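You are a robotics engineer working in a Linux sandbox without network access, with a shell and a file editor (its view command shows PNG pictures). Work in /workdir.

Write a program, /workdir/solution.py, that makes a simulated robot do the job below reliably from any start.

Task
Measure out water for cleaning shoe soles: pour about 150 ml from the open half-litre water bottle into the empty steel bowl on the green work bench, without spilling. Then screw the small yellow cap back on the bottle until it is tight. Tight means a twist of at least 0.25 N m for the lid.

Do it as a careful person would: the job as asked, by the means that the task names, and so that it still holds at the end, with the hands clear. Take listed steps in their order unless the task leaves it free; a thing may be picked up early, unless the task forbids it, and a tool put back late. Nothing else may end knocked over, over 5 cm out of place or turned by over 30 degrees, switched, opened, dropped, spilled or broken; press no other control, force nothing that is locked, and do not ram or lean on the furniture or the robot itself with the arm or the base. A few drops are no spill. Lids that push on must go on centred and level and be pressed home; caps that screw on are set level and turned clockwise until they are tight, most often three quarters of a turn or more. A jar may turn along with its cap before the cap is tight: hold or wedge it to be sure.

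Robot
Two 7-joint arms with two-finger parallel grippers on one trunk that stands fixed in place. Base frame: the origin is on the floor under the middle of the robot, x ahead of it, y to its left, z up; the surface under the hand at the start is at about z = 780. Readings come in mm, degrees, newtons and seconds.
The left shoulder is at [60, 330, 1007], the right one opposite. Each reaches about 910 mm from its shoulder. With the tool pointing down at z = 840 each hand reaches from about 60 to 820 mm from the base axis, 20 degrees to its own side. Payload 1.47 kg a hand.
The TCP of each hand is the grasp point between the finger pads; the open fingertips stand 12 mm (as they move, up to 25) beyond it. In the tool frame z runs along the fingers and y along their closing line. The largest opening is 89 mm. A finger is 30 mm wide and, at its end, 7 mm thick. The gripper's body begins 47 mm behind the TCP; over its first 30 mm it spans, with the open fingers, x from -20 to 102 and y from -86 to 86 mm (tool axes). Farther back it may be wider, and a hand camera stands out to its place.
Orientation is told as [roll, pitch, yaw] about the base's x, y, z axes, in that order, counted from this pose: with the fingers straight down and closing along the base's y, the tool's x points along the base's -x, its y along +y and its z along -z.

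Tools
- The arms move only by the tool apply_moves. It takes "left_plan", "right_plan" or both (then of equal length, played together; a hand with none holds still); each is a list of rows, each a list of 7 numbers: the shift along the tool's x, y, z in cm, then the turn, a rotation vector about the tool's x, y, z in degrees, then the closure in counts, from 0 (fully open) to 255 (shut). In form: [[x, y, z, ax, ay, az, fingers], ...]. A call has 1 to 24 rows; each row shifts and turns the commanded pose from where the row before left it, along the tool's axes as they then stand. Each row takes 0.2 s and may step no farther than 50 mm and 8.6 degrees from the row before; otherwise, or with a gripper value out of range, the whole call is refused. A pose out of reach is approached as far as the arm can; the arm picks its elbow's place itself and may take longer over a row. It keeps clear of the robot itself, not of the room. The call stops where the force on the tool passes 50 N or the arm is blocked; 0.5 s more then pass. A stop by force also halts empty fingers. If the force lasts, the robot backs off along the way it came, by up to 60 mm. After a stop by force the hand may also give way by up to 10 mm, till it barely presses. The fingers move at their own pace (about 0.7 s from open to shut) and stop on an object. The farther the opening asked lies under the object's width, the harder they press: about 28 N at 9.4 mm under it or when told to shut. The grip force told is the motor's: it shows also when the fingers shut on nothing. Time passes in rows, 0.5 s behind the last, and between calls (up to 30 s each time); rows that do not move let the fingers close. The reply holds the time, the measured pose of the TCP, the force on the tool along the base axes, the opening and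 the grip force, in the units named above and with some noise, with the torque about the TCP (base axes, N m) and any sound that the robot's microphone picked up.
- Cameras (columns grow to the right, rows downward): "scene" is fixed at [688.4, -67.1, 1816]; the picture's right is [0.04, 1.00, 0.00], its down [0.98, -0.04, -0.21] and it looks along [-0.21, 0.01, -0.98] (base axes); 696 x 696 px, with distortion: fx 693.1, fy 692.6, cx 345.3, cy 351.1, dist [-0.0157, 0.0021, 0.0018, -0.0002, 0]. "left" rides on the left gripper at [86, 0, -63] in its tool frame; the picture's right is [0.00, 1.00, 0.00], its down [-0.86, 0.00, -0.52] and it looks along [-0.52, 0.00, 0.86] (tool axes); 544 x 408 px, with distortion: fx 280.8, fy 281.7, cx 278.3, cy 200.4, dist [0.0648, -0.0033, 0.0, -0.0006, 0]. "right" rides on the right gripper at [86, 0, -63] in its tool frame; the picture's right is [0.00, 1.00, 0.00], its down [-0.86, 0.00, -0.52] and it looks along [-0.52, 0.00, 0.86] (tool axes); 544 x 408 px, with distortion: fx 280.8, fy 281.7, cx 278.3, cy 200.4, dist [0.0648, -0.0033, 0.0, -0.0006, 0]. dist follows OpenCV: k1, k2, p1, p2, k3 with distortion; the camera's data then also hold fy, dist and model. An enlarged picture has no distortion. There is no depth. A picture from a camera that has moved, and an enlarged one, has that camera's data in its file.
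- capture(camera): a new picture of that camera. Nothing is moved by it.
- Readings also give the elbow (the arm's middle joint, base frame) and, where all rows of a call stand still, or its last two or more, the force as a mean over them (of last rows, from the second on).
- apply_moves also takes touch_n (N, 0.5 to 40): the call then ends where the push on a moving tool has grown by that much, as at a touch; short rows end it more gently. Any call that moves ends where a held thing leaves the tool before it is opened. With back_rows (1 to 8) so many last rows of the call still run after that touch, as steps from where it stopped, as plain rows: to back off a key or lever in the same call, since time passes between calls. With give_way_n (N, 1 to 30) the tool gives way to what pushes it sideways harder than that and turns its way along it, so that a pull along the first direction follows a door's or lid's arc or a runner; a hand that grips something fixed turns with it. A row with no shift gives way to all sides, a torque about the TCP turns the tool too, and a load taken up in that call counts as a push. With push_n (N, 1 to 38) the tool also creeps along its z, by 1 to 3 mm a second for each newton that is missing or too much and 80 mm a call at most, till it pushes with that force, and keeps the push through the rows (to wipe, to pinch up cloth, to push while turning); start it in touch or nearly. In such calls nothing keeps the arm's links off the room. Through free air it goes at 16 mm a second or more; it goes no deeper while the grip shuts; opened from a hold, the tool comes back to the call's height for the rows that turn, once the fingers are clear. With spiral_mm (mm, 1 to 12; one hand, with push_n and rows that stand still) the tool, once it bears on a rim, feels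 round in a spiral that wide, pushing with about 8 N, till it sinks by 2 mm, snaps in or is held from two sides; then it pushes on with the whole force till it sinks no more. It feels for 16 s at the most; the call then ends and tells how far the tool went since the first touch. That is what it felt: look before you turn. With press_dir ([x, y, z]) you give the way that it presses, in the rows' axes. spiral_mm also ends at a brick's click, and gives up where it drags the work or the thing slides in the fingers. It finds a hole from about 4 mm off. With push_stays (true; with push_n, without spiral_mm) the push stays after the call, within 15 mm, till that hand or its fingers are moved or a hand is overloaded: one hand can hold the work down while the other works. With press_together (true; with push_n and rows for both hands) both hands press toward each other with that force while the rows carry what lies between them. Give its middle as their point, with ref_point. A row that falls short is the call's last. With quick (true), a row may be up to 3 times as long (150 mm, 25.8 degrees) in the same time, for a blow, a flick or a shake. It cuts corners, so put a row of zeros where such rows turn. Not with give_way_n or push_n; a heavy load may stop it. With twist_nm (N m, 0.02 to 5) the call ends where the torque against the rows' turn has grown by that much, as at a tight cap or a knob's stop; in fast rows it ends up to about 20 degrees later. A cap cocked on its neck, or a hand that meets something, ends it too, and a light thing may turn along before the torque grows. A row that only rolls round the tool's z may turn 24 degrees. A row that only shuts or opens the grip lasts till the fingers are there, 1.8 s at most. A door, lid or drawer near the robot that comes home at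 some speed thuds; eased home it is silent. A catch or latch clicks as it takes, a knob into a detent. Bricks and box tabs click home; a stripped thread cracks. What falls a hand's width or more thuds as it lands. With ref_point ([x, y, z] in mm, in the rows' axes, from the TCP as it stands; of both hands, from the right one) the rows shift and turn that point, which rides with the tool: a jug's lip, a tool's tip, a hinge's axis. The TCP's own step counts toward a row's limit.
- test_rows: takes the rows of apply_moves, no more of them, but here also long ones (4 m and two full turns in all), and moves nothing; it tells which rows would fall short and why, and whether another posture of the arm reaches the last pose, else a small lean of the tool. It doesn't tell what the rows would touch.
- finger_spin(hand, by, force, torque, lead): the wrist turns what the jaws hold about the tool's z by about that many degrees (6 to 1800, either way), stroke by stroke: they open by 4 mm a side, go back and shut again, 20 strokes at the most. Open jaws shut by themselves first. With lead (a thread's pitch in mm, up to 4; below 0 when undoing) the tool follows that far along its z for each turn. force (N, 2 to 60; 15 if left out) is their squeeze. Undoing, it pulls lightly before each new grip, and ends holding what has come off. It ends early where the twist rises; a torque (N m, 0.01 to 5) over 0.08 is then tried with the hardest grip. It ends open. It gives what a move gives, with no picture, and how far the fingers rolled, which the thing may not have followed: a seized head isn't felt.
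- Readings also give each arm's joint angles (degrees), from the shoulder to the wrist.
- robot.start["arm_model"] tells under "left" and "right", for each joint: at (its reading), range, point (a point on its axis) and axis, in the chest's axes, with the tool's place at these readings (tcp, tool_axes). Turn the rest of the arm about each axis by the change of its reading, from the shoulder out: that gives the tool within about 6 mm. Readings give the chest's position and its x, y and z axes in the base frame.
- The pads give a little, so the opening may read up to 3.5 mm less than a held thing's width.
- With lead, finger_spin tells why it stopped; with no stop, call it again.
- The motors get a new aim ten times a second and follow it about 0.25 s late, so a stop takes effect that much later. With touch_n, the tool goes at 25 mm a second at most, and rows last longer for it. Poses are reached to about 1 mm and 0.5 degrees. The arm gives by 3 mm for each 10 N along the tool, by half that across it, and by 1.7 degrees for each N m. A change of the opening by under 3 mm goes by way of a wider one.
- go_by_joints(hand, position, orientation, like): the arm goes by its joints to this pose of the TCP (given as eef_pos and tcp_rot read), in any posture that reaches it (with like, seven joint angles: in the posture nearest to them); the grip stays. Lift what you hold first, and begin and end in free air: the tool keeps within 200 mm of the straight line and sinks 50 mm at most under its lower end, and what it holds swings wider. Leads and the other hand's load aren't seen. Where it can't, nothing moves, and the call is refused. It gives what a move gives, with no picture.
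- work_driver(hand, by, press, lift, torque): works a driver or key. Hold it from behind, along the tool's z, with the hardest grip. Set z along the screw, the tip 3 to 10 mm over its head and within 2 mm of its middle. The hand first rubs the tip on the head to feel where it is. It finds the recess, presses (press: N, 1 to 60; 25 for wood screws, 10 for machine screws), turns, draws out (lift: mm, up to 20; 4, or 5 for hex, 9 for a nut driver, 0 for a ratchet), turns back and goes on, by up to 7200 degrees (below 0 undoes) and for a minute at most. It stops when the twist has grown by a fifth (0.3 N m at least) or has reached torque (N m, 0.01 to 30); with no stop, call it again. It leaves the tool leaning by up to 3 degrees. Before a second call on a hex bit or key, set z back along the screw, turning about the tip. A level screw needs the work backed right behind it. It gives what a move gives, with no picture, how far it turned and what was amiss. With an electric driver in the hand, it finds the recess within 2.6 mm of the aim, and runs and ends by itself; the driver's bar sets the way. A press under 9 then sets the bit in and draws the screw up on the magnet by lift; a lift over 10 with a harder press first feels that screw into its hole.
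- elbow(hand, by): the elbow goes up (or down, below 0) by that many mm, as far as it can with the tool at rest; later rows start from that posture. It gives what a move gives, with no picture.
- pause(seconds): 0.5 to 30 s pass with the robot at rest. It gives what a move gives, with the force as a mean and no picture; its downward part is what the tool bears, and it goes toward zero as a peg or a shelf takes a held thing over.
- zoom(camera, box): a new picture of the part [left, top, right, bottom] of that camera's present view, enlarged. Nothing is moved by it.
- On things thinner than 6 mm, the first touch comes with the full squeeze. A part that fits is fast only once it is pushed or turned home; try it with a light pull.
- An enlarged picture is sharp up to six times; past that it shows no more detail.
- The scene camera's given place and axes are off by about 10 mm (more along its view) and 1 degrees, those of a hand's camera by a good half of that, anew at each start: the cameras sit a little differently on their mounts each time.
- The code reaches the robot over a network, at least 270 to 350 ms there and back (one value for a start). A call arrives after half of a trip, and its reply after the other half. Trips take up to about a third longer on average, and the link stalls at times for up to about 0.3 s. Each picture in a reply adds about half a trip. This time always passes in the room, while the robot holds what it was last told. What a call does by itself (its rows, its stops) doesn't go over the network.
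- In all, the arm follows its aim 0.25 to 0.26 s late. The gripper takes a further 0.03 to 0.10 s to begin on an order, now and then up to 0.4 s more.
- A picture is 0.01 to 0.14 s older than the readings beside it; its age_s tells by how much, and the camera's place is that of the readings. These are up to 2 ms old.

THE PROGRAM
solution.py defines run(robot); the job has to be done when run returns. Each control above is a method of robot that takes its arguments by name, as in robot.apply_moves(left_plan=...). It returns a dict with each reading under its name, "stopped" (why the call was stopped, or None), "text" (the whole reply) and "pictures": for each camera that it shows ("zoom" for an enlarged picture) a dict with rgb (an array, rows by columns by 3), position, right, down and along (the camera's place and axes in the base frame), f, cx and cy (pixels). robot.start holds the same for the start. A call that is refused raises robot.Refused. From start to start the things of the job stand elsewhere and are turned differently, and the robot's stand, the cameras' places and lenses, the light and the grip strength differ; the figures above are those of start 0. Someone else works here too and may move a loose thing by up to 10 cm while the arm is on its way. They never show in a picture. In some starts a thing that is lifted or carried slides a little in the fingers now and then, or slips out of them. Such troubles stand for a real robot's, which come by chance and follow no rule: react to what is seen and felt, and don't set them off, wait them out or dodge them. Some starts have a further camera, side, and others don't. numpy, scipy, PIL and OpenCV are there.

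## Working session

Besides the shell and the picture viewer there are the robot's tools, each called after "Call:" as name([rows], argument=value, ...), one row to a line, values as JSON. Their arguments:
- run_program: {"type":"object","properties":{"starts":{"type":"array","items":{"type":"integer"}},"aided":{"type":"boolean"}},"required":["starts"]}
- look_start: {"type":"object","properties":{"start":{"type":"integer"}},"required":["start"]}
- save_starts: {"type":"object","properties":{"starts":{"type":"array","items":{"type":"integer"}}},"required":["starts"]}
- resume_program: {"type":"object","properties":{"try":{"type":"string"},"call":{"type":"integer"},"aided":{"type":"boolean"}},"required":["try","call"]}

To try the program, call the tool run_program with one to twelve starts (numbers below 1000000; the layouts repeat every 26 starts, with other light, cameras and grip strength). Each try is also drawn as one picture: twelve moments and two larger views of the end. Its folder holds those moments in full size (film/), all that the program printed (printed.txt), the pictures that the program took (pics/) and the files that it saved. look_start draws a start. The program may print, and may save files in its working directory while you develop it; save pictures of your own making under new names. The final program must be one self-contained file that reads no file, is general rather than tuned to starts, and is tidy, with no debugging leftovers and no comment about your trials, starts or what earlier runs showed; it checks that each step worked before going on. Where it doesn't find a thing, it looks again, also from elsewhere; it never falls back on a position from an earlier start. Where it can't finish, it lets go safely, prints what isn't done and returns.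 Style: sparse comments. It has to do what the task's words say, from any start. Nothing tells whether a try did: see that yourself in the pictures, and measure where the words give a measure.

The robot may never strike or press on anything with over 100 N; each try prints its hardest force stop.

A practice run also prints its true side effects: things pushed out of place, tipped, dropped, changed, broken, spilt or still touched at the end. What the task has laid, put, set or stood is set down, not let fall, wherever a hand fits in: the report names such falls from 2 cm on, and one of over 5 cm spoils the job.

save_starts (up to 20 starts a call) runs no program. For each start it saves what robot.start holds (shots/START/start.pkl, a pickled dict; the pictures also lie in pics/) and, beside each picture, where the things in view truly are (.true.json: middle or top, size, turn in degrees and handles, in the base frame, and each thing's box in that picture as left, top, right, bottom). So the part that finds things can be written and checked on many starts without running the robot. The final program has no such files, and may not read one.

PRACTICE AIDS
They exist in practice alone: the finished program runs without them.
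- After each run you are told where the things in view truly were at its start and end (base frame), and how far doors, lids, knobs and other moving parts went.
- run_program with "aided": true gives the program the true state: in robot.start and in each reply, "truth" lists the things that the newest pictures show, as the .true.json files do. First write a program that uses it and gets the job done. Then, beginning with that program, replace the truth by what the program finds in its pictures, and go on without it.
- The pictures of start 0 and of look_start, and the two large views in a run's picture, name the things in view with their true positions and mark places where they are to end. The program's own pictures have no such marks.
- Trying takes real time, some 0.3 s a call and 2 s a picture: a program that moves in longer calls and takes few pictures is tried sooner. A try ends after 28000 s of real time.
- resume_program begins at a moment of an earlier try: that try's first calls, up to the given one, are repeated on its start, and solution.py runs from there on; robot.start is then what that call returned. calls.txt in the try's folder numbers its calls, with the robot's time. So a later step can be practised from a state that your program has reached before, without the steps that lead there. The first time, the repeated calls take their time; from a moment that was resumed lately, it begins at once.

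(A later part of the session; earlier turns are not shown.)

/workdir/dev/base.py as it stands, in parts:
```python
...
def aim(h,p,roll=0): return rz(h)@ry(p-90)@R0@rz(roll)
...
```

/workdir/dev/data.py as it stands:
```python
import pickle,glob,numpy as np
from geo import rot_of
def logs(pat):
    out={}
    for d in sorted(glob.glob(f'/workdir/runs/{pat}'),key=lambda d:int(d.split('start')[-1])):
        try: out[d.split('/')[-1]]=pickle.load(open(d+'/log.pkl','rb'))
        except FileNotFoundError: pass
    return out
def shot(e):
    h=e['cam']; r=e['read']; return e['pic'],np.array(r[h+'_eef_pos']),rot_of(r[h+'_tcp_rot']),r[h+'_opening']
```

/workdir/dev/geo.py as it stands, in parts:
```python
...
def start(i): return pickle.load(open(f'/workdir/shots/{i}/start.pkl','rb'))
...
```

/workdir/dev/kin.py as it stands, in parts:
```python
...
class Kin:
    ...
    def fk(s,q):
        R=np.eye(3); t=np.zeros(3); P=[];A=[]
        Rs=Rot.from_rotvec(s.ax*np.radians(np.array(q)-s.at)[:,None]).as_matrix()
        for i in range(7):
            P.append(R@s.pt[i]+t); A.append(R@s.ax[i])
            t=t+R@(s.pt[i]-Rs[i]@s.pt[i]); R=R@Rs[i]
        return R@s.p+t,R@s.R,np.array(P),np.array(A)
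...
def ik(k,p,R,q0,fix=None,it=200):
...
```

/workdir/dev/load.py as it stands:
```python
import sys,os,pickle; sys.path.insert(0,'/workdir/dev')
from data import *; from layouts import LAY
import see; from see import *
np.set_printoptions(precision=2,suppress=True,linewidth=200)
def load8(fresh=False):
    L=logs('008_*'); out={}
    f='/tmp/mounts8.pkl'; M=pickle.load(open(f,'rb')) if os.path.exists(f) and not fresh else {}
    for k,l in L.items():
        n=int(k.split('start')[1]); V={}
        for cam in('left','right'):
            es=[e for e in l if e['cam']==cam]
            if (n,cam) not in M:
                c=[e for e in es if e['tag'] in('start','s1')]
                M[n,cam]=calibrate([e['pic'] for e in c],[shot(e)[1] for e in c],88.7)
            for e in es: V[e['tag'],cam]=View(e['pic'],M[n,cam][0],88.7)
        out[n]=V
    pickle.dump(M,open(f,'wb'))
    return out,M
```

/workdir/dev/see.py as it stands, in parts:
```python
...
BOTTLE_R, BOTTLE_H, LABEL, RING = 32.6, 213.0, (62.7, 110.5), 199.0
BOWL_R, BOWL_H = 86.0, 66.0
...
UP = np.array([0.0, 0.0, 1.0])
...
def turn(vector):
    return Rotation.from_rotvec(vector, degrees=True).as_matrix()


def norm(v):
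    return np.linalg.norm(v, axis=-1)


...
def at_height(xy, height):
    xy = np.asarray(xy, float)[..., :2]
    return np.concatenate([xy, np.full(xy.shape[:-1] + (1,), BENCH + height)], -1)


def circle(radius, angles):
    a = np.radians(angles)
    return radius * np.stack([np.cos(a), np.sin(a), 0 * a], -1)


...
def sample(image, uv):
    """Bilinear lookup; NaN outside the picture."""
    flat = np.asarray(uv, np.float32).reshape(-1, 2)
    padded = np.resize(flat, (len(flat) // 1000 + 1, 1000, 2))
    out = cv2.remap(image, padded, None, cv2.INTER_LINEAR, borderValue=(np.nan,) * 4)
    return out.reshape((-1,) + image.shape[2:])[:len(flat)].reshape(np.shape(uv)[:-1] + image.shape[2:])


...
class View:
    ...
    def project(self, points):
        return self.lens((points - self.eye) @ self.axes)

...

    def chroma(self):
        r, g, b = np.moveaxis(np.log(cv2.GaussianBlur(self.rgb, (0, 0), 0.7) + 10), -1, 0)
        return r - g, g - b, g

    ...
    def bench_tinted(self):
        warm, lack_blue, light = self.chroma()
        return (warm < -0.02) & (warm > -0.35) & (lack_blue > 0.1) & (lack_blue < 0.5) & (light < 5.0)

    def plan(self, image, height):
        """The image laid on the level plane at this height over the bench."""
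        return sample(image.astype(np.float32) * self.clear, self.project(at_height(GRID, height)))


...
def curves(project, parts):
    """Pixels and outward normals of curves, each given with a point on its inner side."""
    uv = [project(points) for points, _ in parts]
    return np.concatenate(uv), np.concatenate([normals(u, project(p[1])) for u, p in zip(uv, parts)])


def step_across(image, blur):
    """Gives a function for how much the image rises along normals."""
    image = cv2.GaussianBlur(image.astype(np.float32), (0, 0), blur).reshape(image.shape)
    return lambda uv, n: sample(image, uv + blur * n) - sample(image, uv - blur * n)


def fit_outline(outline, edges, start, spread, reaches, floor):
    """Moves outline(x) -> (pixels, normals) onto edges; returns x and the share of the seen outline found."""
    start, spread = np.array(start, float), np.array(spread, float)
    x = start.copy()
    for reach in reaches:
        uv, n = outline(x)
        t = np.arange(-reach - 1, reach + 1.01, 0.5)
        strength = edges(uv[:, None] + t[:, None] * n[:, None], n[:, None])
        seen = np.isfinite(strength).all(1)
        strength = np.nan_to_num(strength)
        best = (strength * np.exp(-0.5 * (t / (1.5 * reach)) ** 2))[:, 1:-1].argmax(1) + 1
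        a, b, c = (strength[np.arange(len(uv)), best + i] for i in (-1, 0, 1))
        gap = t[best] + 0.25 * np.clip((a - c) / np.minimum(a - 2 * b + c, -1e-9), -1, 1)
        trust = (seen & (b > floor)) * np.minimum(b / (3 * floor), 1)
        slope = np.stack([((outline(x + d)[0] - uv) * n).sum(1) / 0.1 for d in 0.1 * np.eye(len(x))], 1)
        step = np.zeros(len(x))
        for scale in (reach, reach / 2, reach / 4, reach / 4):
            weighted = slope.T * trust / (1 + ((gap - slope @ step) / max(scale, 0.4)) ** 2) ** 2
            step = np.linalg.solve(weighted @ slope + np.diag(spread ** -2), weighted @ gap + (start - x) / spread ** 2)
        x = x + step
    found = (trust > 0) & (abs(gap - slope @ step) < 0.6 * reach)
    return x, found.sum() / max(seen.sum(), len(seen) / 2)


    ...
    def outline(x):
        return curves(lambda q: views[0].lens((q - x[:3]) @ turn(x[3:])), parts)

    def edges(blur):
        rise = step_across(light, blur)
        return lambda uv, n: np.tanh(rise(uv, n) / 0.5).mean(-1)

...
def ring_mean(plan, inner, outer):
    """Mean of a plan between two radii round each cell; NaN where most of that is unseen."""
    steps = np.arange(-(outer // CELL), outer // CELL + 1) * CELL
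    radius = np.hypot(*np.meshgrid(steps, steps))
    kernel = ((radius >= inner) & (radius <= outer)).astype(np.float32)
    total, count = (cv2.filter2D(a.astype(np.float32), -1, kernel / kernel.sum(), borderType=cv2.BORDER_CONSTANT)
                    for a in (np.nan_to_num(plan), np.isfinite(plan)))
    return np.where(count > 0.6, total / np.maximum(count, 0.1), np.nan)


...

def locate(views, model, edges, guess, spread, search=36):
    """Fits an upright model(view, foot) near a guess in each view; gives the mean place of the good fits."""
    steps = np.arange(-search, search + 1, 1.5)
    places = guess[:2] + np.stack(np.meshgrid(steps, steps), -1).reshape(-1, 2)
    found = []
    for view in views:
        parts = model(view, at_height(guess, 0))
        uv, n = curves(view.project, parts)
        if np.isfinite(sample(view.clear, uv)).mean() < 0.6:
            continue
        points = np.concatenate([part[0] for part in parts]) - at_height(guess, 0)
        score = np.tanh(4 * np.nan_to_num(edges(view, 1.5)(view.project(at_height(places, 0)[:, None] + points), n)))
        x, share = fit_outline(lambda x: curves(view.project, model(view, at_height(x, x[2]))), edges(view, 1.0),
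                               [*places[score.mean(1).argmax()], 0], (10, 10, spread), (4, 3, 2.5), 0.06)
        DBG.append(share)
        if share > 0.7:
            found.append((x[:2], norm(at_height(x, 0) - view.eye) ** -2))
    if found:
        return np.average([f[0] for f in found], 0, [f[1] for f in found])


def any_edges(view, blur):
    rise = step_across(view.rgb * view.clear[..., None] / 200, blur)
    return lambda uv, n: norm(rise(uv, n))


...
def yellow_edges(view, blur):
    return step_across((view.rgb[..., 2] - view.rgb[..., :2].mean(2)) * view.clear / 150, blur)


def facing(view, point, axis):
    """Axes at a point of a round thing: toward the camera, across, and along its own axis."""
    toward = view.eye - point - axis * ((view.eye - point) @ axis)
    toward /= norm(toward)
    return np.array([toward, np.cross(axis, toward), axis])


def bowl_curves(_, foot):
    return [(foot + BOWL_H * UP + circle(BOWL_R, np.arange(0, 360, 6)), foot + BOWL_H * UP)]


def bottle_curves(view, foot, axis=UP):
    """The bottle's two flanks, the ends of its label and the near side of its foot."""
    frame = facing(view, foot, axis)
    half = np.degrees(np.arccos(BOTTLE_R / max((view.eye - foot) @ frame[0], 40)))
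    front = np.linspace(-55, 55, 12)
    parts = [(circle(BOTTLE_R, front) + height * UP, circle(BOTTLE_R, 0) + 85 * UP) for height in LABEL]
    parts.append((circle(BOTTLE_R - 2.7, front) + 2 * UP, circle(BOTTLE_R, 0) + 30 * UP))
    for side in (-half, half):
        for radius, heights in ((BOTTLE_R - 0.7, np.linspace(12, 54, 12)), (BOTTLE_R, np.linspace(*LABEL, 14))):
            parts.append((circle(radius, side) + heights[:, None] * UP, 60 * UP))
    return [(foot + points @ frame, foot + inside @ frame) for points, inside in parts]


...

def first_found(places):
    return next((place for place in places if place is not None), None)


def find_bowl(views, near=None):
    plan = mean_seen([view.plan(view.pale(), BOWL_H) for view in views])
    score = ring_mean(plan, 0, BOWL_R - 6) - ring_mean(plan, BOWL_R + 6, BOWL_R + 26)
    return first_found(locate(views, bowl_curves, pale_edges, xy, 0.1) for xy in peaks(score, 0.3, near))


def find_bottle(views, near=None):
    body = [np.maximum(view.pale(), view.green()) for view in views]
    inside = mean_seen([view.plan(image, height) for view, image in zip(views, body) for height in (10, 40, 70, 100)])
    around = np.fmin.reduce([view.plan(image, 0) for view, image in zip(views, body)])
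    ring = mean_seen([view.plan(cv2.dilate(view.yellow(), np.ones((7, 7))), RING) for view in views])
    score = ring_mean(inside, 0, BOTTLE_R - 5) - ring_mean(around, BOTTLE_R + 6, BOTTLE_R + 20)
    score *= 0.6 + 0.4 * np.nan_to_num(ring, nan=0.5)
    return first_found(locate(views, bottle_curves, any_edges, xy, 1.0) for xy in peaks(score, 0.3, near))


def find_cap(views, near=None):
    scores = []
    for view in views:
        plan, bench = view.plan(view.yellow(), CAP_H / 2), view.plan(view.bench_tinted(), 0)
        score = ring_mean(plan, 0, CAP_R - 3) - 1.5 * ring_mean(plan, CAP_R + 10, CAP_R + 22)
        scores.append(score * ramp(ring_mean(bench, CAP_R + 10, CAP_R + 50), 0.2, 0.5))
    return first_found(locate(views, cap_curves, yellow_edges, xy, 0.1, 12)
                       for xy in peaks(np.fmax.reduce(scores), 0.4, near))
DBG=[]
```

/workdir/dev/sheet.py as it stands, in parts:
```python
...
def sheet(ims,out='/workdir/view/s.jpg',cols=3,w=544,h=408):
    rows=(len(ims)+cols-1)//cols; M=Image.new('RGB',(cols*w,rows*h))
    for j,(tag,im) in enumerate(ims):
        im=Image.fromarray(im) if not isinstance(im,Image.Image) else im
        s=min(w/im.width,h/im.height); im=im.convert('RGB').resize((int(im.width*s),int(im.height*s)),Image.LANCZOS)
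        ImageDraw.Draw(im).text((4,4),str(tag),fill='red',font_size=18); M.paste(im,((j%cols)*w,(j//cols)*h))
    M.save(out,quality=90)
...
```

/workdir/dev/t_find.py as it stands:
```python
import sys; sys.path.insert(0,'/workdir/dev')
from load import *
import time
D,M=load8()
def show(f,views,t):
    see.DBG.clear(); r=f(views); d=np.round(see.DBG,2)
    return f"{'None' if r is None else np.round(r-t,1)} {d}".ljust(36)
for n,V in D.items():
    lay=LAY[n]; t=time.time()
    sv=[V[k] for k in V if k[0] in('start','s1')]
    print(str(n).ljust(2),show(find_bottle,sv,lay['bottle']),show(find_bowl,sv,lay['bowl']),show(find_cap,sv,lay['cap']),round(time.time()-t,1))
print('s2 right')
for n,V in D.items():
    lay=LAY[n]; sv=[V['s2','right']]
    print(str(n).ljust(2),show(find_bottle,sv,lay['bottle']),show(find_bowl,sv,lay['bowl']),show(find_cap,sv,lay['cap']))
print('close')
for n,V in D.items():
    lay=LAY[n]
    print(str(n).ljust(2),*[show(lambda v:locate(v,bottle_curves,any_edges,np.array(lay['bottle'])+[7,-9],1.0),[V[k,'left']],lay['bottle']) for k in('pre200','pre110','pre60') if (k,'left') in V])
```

View /workdir/view/s.jpg

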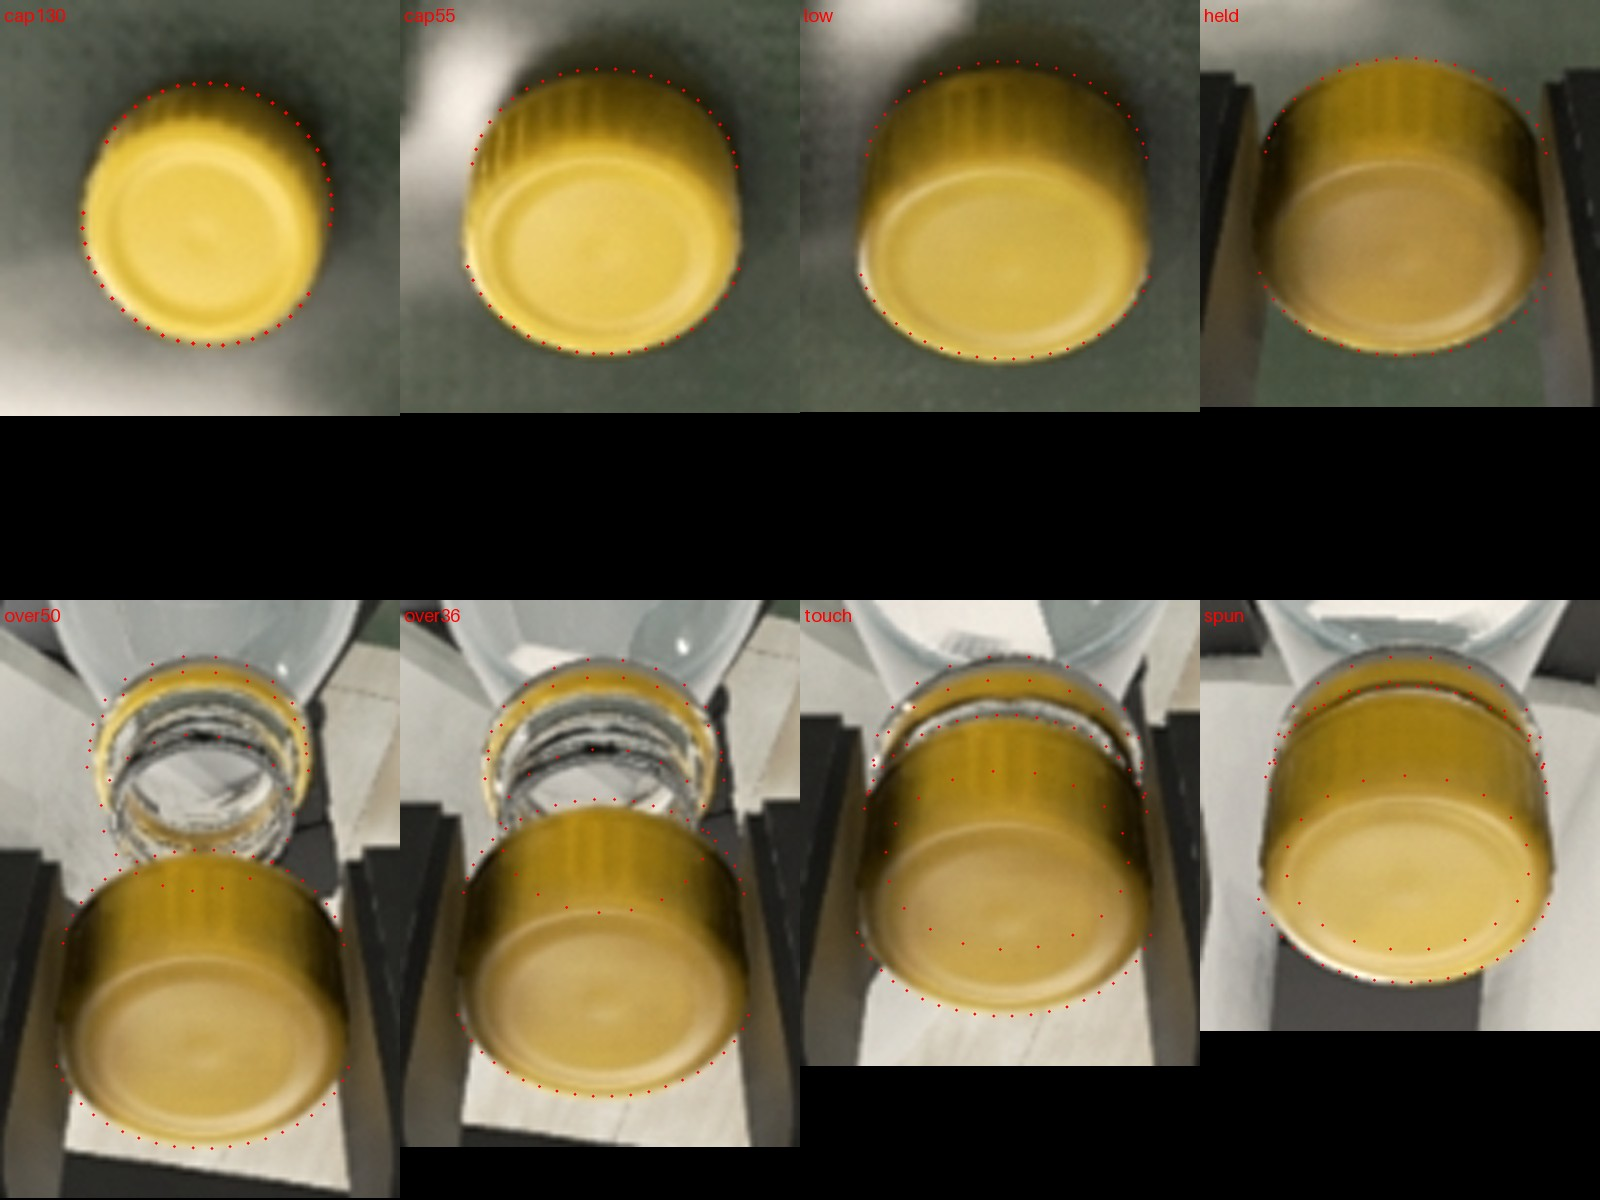

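```bash
cd /workdir
cat > /tmp/b.py <<'E'
import sys,json; sys.path.insert(0,'/workdir/dev')
from kin import *; from data import logs
L=logs('008_*')
for k,l in list(L.items())[::2]:
    print(k,*[str(np.round(e['read']['left_joint angles']).astype(int)) for e in l if e['cam']=='left' and e['tag'] in('s1','pre60')],*[str(np.round(e['read']['right_joint angles']).astype(int)) for e in l if e['cam']=='right' and e['tag'] in('s1','s2')])
m=start(1)['arm_model']; K={h:Kin(m[h]) for h in m if h in('left','right')}; print(K['right'].lim.T)
def t(h,p,R,q0):
    q=ik(K[h],np.array(p,float),R,q0,fix=[2]); print(h,p,None if q is None else np.round(q).astype(int), None if q is None else K[h].fk(q)[2][3])
t('right',[520,-330,1080],aim(0,30),[0,0,0,60,-170,20,-10])
t('right',[520,-330,1080],aim(0,45),[0,0,0,60,-170,20,-10])
t('right',[520,-330,1080],aim(-15,30),[0,0,0,60,-140,20,-35])
t('right',[520,-330,1080],aim(15,30),[0,0,0,60,140,20,35])
t('left',[520,250,1080],aim(0,30),[0,0,0,60,-140,20,-35])
t('right',[560,-330,1100],aim(180,90),[0,5,0,89,0,86,0])
t('right',[560,-250,1300],aim(45,25,180),[-1,-8,0,98,59,55,-71])
t('right',[560,-250,1300],aim(85,25,180),[-1,-8,0,98,59,55,-71])
t('right',[620,-200,1300],aim(85,25,180),[-1,-8,0,98,59,55,-71])
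t('right',[480,-300,1150],aim(180,90),[0,5,0,89,0,86,0])
E
python3 /tmp/b.py
```

```text
008_start0 [  31  -38   -3  128  -14   70 -149] [   0   48   45   93 -138   31  -65] [  63  -42  -22  126  -32   78 -133] [-75 -35  23 130 -91 -76  87]
008_start2 [  55  -40  -17  127  -27   74 -137] [ -18   48   42   91 -136   29  -65] [  40  -39   -8  128  -19   71 -145] [-75 -35  23 130 -90 -76  87]
008_start5 [  62  -42  -21  126  -31   77 -133] [-149  -59  146   57 -132   -7  -19] [  46  -39  -12  127  -22   72 -141] [-75 -35  23 129 -91 -76  87]
008_start7 [  37  -39   -6  128  -17   71 -146] [-132  -64  139   52 -120  -11  -24] [  60  -42  -20  126  -30   77 -134] [-75 -35  23 130 -90 -76  87]
008_start18 [  46  -40  -12  127  -22   72 -141] [-144  -64  160   53  -73   -1  -88] [  59  -42  -19  127  -30   76 -135] [-75 -35  23 130 -91 -76  87]
008_start21 [  37  -39   -6  128  -17   70 -146] [  13   45   41   94 -138   29  -60] [  65  -43  -23  126  -33   78 -132] [-75 -35  23 130 -91 -76  87]
[[-175. -116. -175.   -3. -175.  -95. -175.]
 [ 175.  118.  175.  181.  175.  178.  175.]]
right [520, -330, 1080] None None
right [520, -330, 1080] None None
right [520, -330, 1080] [  -4  -32    0  150  -75   10 -100] [ -50.39 -322.58 1283.32]
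right [520, -330, 1080] [  4 -32   0 150  75  10 100] [ -50.4  -337.44 1283.31]
left [520, 250, 1080] [   2  -30    0  149  -74    1 -106] [ -39.91  332.86 1287.39]
right [560, -330, 1100] [ 0  5  0 89  0 86  0] [ 136.82 -330.01 1294.56]
right [560, -250, 1300] [ -7 -21   0 110  59  56 -71] [   4.86 -323.24 1299.41]
right [560, -250, 1300] [-19   9   0  75  66 105 -90] [ 150.46 -360.46 1288.92]
right [620, -200, 1300] [-11  20   0  61  66  99 -84] [ 205.4  -358.02 1265.2 ]
right [480, -300, 1150] [ 4 -9  0 96  0 92  4] [  66.29 -329.56 1304.58]
```

```bash
cd /workdir; cat > /tmp/b.py <<'E'
import sys,json; sys.path.insert(0,'/workdir/dev')
from kin import *; from data import logs
l=list(logs('004*').values())[0]
for e in l:
    if e['tag'] in('side','sidez'): print({k:v for k,v in e['pic'].items() if k!='rgb'})
print(list(l[0]['read'].keys()))
m=start(1)['arm_model']; K={h:Kin(m[h]) for h in m if h in('left','right')}
def t(h,p,R,q0):
    q=ik(K[h],np.array(p,float),R,q0,fix=[2]); print(h,p,None if q is None else np.round(q).astype(int), None if q is None else K[h].fk(q)[2][3])
t('right',[620,-330,1080],aim(-10,40),[0,20,-35,110,138,25,60])
t('right',[620,-300,1080],aim(-10,50),[0,20,-35,110,138,25,60])
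t('right',[620,-300,1080],aim(-10,30),[0,20,-35,110,138,25,60])
t('right',[620,-300,1080],aim(-15,20),[0,20,0,110,138,25,60])
t('right',[620,-300,1080],aim(-10,30),[0,20,0,110,-100,10,-80])
t('right',[540,-280,1300],aim(45,25,180),[-1,-8,0,98,59,55,-71])
E
python3 /tmp/b.py; tail -30 runs/005_start8/printed.txt | cut -c1-200
```

```text
{'position': array([ 497.2, -293.2, 1009.4]), 'right': array([-0.75,  0.66,  0.  ]), 'down': array([0.23, 0.25, 0.94]), 'along': array([ 0.62,  0.7 , -0.34]), 'f': 280.8, 'cx': 278.3, 'cy': 200.4, 'fy': 281.7, 'dist': array([ 0.06, -0.  ,  0.  , -0.  ,  0.  ]), 'model': 'radial', 'age_s': 0.11}
{'position': array([ 497.2, -293.2, 1009.4]), 'right': array([-0.75,  0.66,  0.  ]), 'down': array([0.23, 0.25, 0.94]), 'along': array([ 0.62,  0.7 , -0.34]), 'f': 467.2, 'cx': 269.0, 'cy': 197.4, 'age_s': 0.105}
['stopped', 'time_s', 'left_eef_pos', 'left_tcp_rot', 'left_wrist_force', 'left_wrist_torque', 'left_opening', 'left_finger_force', 'left_joint angles', 'left_elbow', 'right_eef_pos', 'right_tcp_rot', 'right_wrist_force', 'right_wrist_torque', 'right_opening', 'right_finger_force', 'right_joint angles', 'right_elbow', "left joints allow a turn about the tool's z of", 'chest position', 'chest axes', 'head pan, tilt', 'truth']
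right [620, -330, 1080] [ 42   5 -35  99 158 -30  33] [ 132.85 -305.29 1294.53]
right [620, -300, 1080] None None
right [620, -300, 1080] [ 57  -1 -35 121  96 -28 100] [ 106.69 -313.48 1300.5 ]
right [620, -300, 1080] None None
right [620, -300, 1080] [ -1 -10   0 130 -85   8 -91] [  60.07 -330.01 1304.64]
right [540, -280, 1300] [-13 -23   0 112  60  63 -74] [  -6.68 -314.1  1296.64]
held [ 0.02  0.   -4.12]
up left 36.1 [695.0, 133.3, 889.3] [-0.7, -61.9, 0.6] q [19.7, 25.8, -1.0, 109.3, -132.9, 22.3, -35.1] F [0.4, -0.9, -4.4] open 60.3 26.1 {}
55 left 40.0 [695.1, 131.1, 889.7] [-52.5, -20.6, 58.0] q [-9.1, 30.7, 25.3, 102.5, -146.8, 7.2, 19.1] F [0.6, 0.0, -3.5] open 60.3 27.6 {}
[ 0.04 -0.03 -4.18]
short right 17.1 1.2 {'right hand out of reach, approached as far as the arm can': 'row 14 (row 14: joint 1 at its end (1 is at the shoulder); short by 18.0 mm and 1.0 degrees)'}
 right 65.5 [592.9, 64.2, 1072.3] [-0.1, -14.0, 48.8] q [175.3, -56.8, -89.6, 62.5, -63.2, 91.3, -167.2] F [0.2, -0.5, 1.1] open 88.7 0.0 {'right hand out of reach, approached as far as the arm can': 
62 62.4 [-17.   7.   4.] None
64 64.0 [-7. 13. 20.] None
66 65.8 [0. 4. 8.] None
68 68.1 [10.  2. 18.] None
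70 70.2 [-23.   4.   4.] None
72 72.0 [21. -7.  2.] None
74 74.2 [ 0. 13.  6.] None
76 75.7 [ 7. -1. -6.] None
78 78.1 [4. 6. 8.] None
80 79.9 [33. 33. 42.] None
82 82.1 [64. 85. 76.] None
84 84.4 [116. 130. 131.] None
86 85.9 [156. 159. 180.] None
88 87.8 [190. 191. 199.] None
end left 292.9 [695.2, 131.6, 890.3] [-66.6, 9.5, 59.5] q [-50.0, 68.3, 70.9, 104.6, -158.3, 11.7, 11.3] F [-0.5, 0.2, -1.9] open 60.3 27.0 {'left_mean force': [0.17, -0.04, -2.23], 'right_mean force'
{'water bottle': {'name': 'water bottle', 'centre': [697.0, 143.0, 890.0], 'size': [64.0, 64.0, 213.0], 'yaw': -6.0, 'tilt': 88, 'foot_top_z': [843.0, 938.0]}, 'steel water bowl': {'name': 'steel wate
[-0.01 -0.06 -2.14]
```

```bash
cd /workdir; python3 - <<'E'
s=open('dev/see.py').read()
a=s.index('def locate('); b=s.index('def any_edges')
s=s[:a]+'''def fit_model(view, model, edges, foot, axis, shifts, tilts, spread, size):
    """Tries the model at these shifts and tilts (about the fingers' closing line), then fits its outline.

    size is the finest detail, in mm, that the model has right. Gives foot, axis and the share of the outline found.
    """
    blur = max(1.0, size * view.focal[0] / norm(foot - view.eye))
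    hinge, rough = view.tool[:, 1], edges(view, 1.5 * blur)
    pivot = view.tcp if len(tilts) > 1 else foot

    def placed(x):
        tilt = turn(hinge * x[3])
        return pivot + tilt @ (foot - pivot) + x[:3], tilt @ axis

    best = -np.inf, None
    for tilt in tilts:
        parts = model(view, *placed(np.array([0, 0, 0, tilt])))
        uv = view.project(np.concatenate([part[0] for part in parts]) + shifts[:, None])
        score = np.tanh(4 * np.nan_to_num(rough(uv, curves(view.project, parts)[1]))).mean(1)
        if score.max() > best[0]:
            best = score.max(), np.r_[shifts[score.argmax()], tilt]
    x, share = fit_outline(lambda x: curves(view.project, model(view, *placed(x))), edges(view, blur),
                           best[1], spread, blur * np.array([4, 3, 2.5]), 0.06)
    DBG.append(round(share, 2))  # dbg
    return *placed(x), share


def patch(u, v, reach, step):
    steps = np.arange(-reach, reach + step / 2, step)
    return (steps[:, None, None] * u + steps[:, None] * v).reshape(-1, 3)


def locate(views, model, edges, guess, reach=36, height=0.0):
    """Where an upright thing stands, near a guess: the mean over the views that show it, or None."""
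    foot, places, weights = at_height(guess, height), [], []
    for view in views:
        if np.isfinite(sample(view.clear, curves(view.project, model(view, foot, UP))[0])).mean() > 0.3:
            place, _, share = fit_model(view, model, edges, foot, UP, patch(*np.eye(3)[:2], reach, reach / 24), [0],
                                        (10, 10, 0.2, 0.01), 0.5 if model is bottle_curves else 0.25)
            if share > 0.7:
                places.append(place[:2])
                weights.append(norm(place - view.eye) ** -2)
    return np.average(places, 0, weights) if places else None


'''+s[b:]
s=s.replace("max(seen.sum(), len(seen) / 2)","max(seen.sum(), 0.4 * len(seen))").replace("count > 0.6, total","count > 0.3, total")
s=s.replace("def bowl_curves(_, foot):","def bowl_curves(view, foot, axis):").replace("return [(foot + BOWL_H * UP + circle(BOWL_R, np.arange(0, 360, 6)), foot + BOWL_H * UP)]",
 "middle = foot + BOWL_H * axis\n    return [(middle + circle(BOWL_R, np.arange(0, 360, 6)) @ facing(view, foot, axis), middle)]")
s=s.replace("axis=UP):","axis):").replace("pale_edges, xy, 0.1)","pale_edges, xy)").replace("any_edges, xy, 1.0)","any_edges, xy)").replace("yellow_edges, xy, 0.1, 12)","yellow_edges, xy, 12)")
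s=s.replace("    return step_across((view.rgb[..., 2] - view.rgb[..., :2].mean(2)) * view.clear / 150, blur)",
"""    red, green, blue = np.moveaxis(view.rgb, -1, 0)
    return step_across((blue - (red + green) / 2) / (green + 60) * view.clear, blur)""")
s=s.replace('''def first_found''','''def collar_curves(view, foot, axis):
    """Both edges of the near half of the yellow collar on the bottle's neck."""
    frame = facing(view, foot, axis)
    outer, inner = np.linspace(-95, 95, 30), np.linspace(-60, 60, 14)
    return [(foot + (circle(15.5, outer) + (COLLAR - 1) * UP) @ frame, foot + COLLAR * axis),
            (foot + (circle(14.3, inner) + (COLLAR + 3) * UP) @ frame, foot + COLLAR * axis + 90 * frame[0])]


def label_shift(view, foot, axis):
    """How far along the bottle's axis the label's green lower edge lies from where it is expected."""
    steps = np.arange(-45, 30, 0.25)
    edge = foot + LABEL[0] * axis + circle(BOTTLE_R, np.linspace(-45, 45, 15)) @ facing(view, foot, axis)
    green = np.nan_to_num(sample(view.green(), view.project(edge + steps[:, None, None] * axis))).mean(1)
    return steps[np.argmax(green > 0.6 * green.max())] if green.max() > 0.4 else None


def first_found''')
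s=s.replace("RING","COLLAR").replace("    ring = mean_seen","    collar = mean_seen").replace("np.nan_to_num(ring, nan","np.nan_to_num(collar, nan")
s=s.replace('''    def chroma(self):''','''    def hide(self, a, b, radius):
        """Leaves out whatever a round bar from a to b covers."""
        for point in np.linspace(a, b, 16):
            if (point - self.eye) @ self.axes[:, 2] > radius:
                ray = point - self.eye
                across = np.linalg.svd(ray[None])[2][1:]
                uv = self.project(point + circle(radius, np.arange(0, 360, 30))[:, :2] @ across)
                cv2.fillConvexPoly(self.clear, np.clip(uv, -9000, 9000).astype(np.int32), np.nan)

    def chroma(self):''')
s=s.replace('''    def plan(self, image''','''    def bare(self):
        """Bench, stains on it included."""
        warm, lack_blue, light = self.chroma()
        return self.bench_tinted() | (abs(warm - 0.15) < 0.25) & (lack_blue > 0.12) & (abs(light - 4.55) < 0.27)

    def plan(self, image''')
s=s.replace("DBG=[]\n","\n\nDBG = []  # dbg\n")
open('dev/see.py','w').write(s)
s=open('dev/t_find.py').read().replace("+[7,-9],1.0)","+[7,-9])"); open('dev/t_find.py','w').write(s)
E
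python3 dev/t_find.py
cat > /tmp/a.py <<'E'
import sys; sys.path.insert(0,'/workdir/dev')
from load import *; from sheet import sheet
D,M=load8(); ims=[]
for n,V in D.items():
    sv=[V[k] for k in V if k[0] in('start','s1') or k==('s2','right')]
    green=np.fmax.reduce([v.plan(v.bench_tinted(),0) for v in sv]); bare=np.fmax.reduce([v.plan(v.bare(),0) for v in sv])
    im=np.dstack([np.nan_to_num(bare,nan=.5),np.nan_to_num(green,nan=.5),np.isnan(bare)])[::-1,::-1]
    ims.append((n,(im*255).astype(np.uint8)))
sheet(ims,cols=4,w=400,h=300)
E
python3 /tmp/a.py
```

```text
0  [-2.  -0.7] [0.37 0.88 0.86 0.84]    [-0.6  0.2] [0.93 0.79]              [-0.9 -0.4] [0.86 0.73]              0.6
1  [-5.3 -2.7] [0.65 0.89 0.85 0.85]    [-6.6 -3.4] [1.   1.   0.81]         [-4.4 -1. ] [1. 1. 1. 1.]            0.7
2  [-2.2 -5.3] [0.84 0.9  0.95 0.96]    [7.9 1.3] [1.   1.   0.69]           [-4.6 -3.7] [1. 1. 1.]               0.7
4  [0.2 1.8] [0.88 0.89 0.85 0.84]      [-1.6  0.9] [1.   1.   0.95 1.  ]    [1.3 1.3] [0. 1. 1. 1.]              0.7
5  [ 2.2 -2.1] [0.85 0.93 0.75 0.92]    [-1.3 -1.7] [1. 1. 1.]               [ 0.5 -1.6] [1. 1. 1. 1.]            0.7
6  [-5.   0.8] [0.92 0.91 0.9 ]         [-4.5 -0.9] [1. 1. 1.]               [-6.8  1.9] [1. 1. 1. 1.]            0.6
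7  [ 0.4 -5.2] [0.85 0.88 0.89 0.93]    [ 0.1 -4.2] [1.   1.   0.83]         [-0.1 -4.7] [1. 1. 1. 1.]            0.7
17 [-0.3 -4. ] [0.89 0.89 0.81 0.8 ]    [ 1.6 -3.8] [0.96 1.   0.94]         [-1.7 -3.1] [1. 1. 1.]               0.7
18 [0.8 1.8] [0.68 0.88 0.85 0.86]      [0.9 4.8] [1. 1. 1.]                 [0.9 3.1] [1. 1. 1.]                 0.7
20 [-3.  -3.8] [0.85 0.88 0.88 0.96]    [-2.1 -2.7] [1.   1.   0.96 0.83]    [-3.6 -1.5] [0. 1. 1. 1.]            0.7
21 [-1.9 -1.5] [0.65 0.82 0.83 0.86]    [-4.5 -2.4] [1.   1.   0.92 1.  ]    [-2.7 -3.7] [1. 1. 0. 0.]            0.7
23 [-0.1 -0.2] [0.91 0.91 0.89 0.85]    [-4.   2.1] [1.   1.   0.67 0.8 ]    [-0.9  0.5] [1. 1. 1. 1.]            0.7
s2 right
0  [ 1.4 -0.7] [0.93]                   None [0.28 0.25 0.27]                None []                             
1  [2.3 6.6] [0.85]                     [ 2.3 11.6] [0.9]                    [2.4 7.3] [1.]                      
2  [ 8.3 11.5] [0.9]                    [ 6.1 16.2] [0.42 0.25 0.77]         [7.4 6.9] [1.]                      
4  [-2.9 -2.1] [0.78]                   [-3.7 -5.7] [0.94]                   [-2.5 -0.7] [1.]                    
5  [-4.5  0.7] [0.93]                   [-5.2  0.5] [0.92]                   [-4.4  2.2] [1.]                    
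6  [ 2.  -1.8] [0.33 0.89]              [ 4.4 -0.8] [1.]                     [ 4.1 -0.5] [1.]                    
7  [0.9 6.4] [0.92]                     [-1.3  8.3] [0.98]                   [0.1 6.1] [1.]                      
17 [-1.2  3.6] [0.73]                   [-3.5  5.5] [0.93]                   [-0.1  3.3] [1.]                    
18 [ 3.5 -4.4] [0.93]                   [ 9.2 -1.2] [0.93]                   [ 3.8 -1.9] [1.]                    
20 [5.6 9.8] [0.98]                     [ 2.4 12. ] [0.83]                   [2.4 6.9] [1.]                      
21 [-0.2 -0.3] [0.6  0.85]              [-1.   0.3] [0.92]                   [ 1.  -0.1] [0.7]                   
23 None [0.37 0.43]                     [-0.2  9.6] [0.29 0.9 ]              [-0.7  5.9] [1.]                    
close
0  [ 1.4 -0.8] [0.91]                   [ 1.  -0.2] [0.87]                   [0.  0.2] [0.73]                    
1  [-1.1  0.3] [0.84]                   [ 0.4 -0.2] [0.9]                    [0.7 0.2] [0.88]                    
2  [3.9 0.3] [0.91]                     [-0.1 -0. ] [0.93]                   [-0.5  0.1] [0.92]                  
4  [-1.3  0.4] [0.88]                   [-0.9 -0.3] [1.]                     [-0.7  0. ] [0.93]                  
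5  [ 0.3 -0.3] [0.94]                   [1.1 0.1] [0.96]                     [0.5 0.1] [0.91]                    
6  [-2.6  3.3] [0.83]                   [0.9 0.8] [0.78]                     None [0.68]                         
7  [ 2.1 -2.5] [0.94]                   [ 0. -1.] [0.95]                     [-0.2 -0.9] [0.88]                  
17 [ 3.1 -0.7] [0.88]                   [ 1.  -0.7] [0.97]                   [ 0.6 -0.3] [0.95]                  
18 [ 0.6 -0.7] [0.91]                   [-0.3 -0.6] [0.89]                   [-0.3 -0.7] [0.78]                  
20 [-0.3  0.3] [0.95]                   [-0.4  0.1] [0.95]                   [-0.5  0.1] [0.88]                  
21 [-0.8 -0.4] [0.92]                   [-0.1 -0.4] [0.89]                   [-0.2 -0. ] [0.84]                  
23 [-0.4  0.2] [0.88]                   [-0.4 -0.4] [0.91]                   [-0.5 -0.6] [0.86]                  
```

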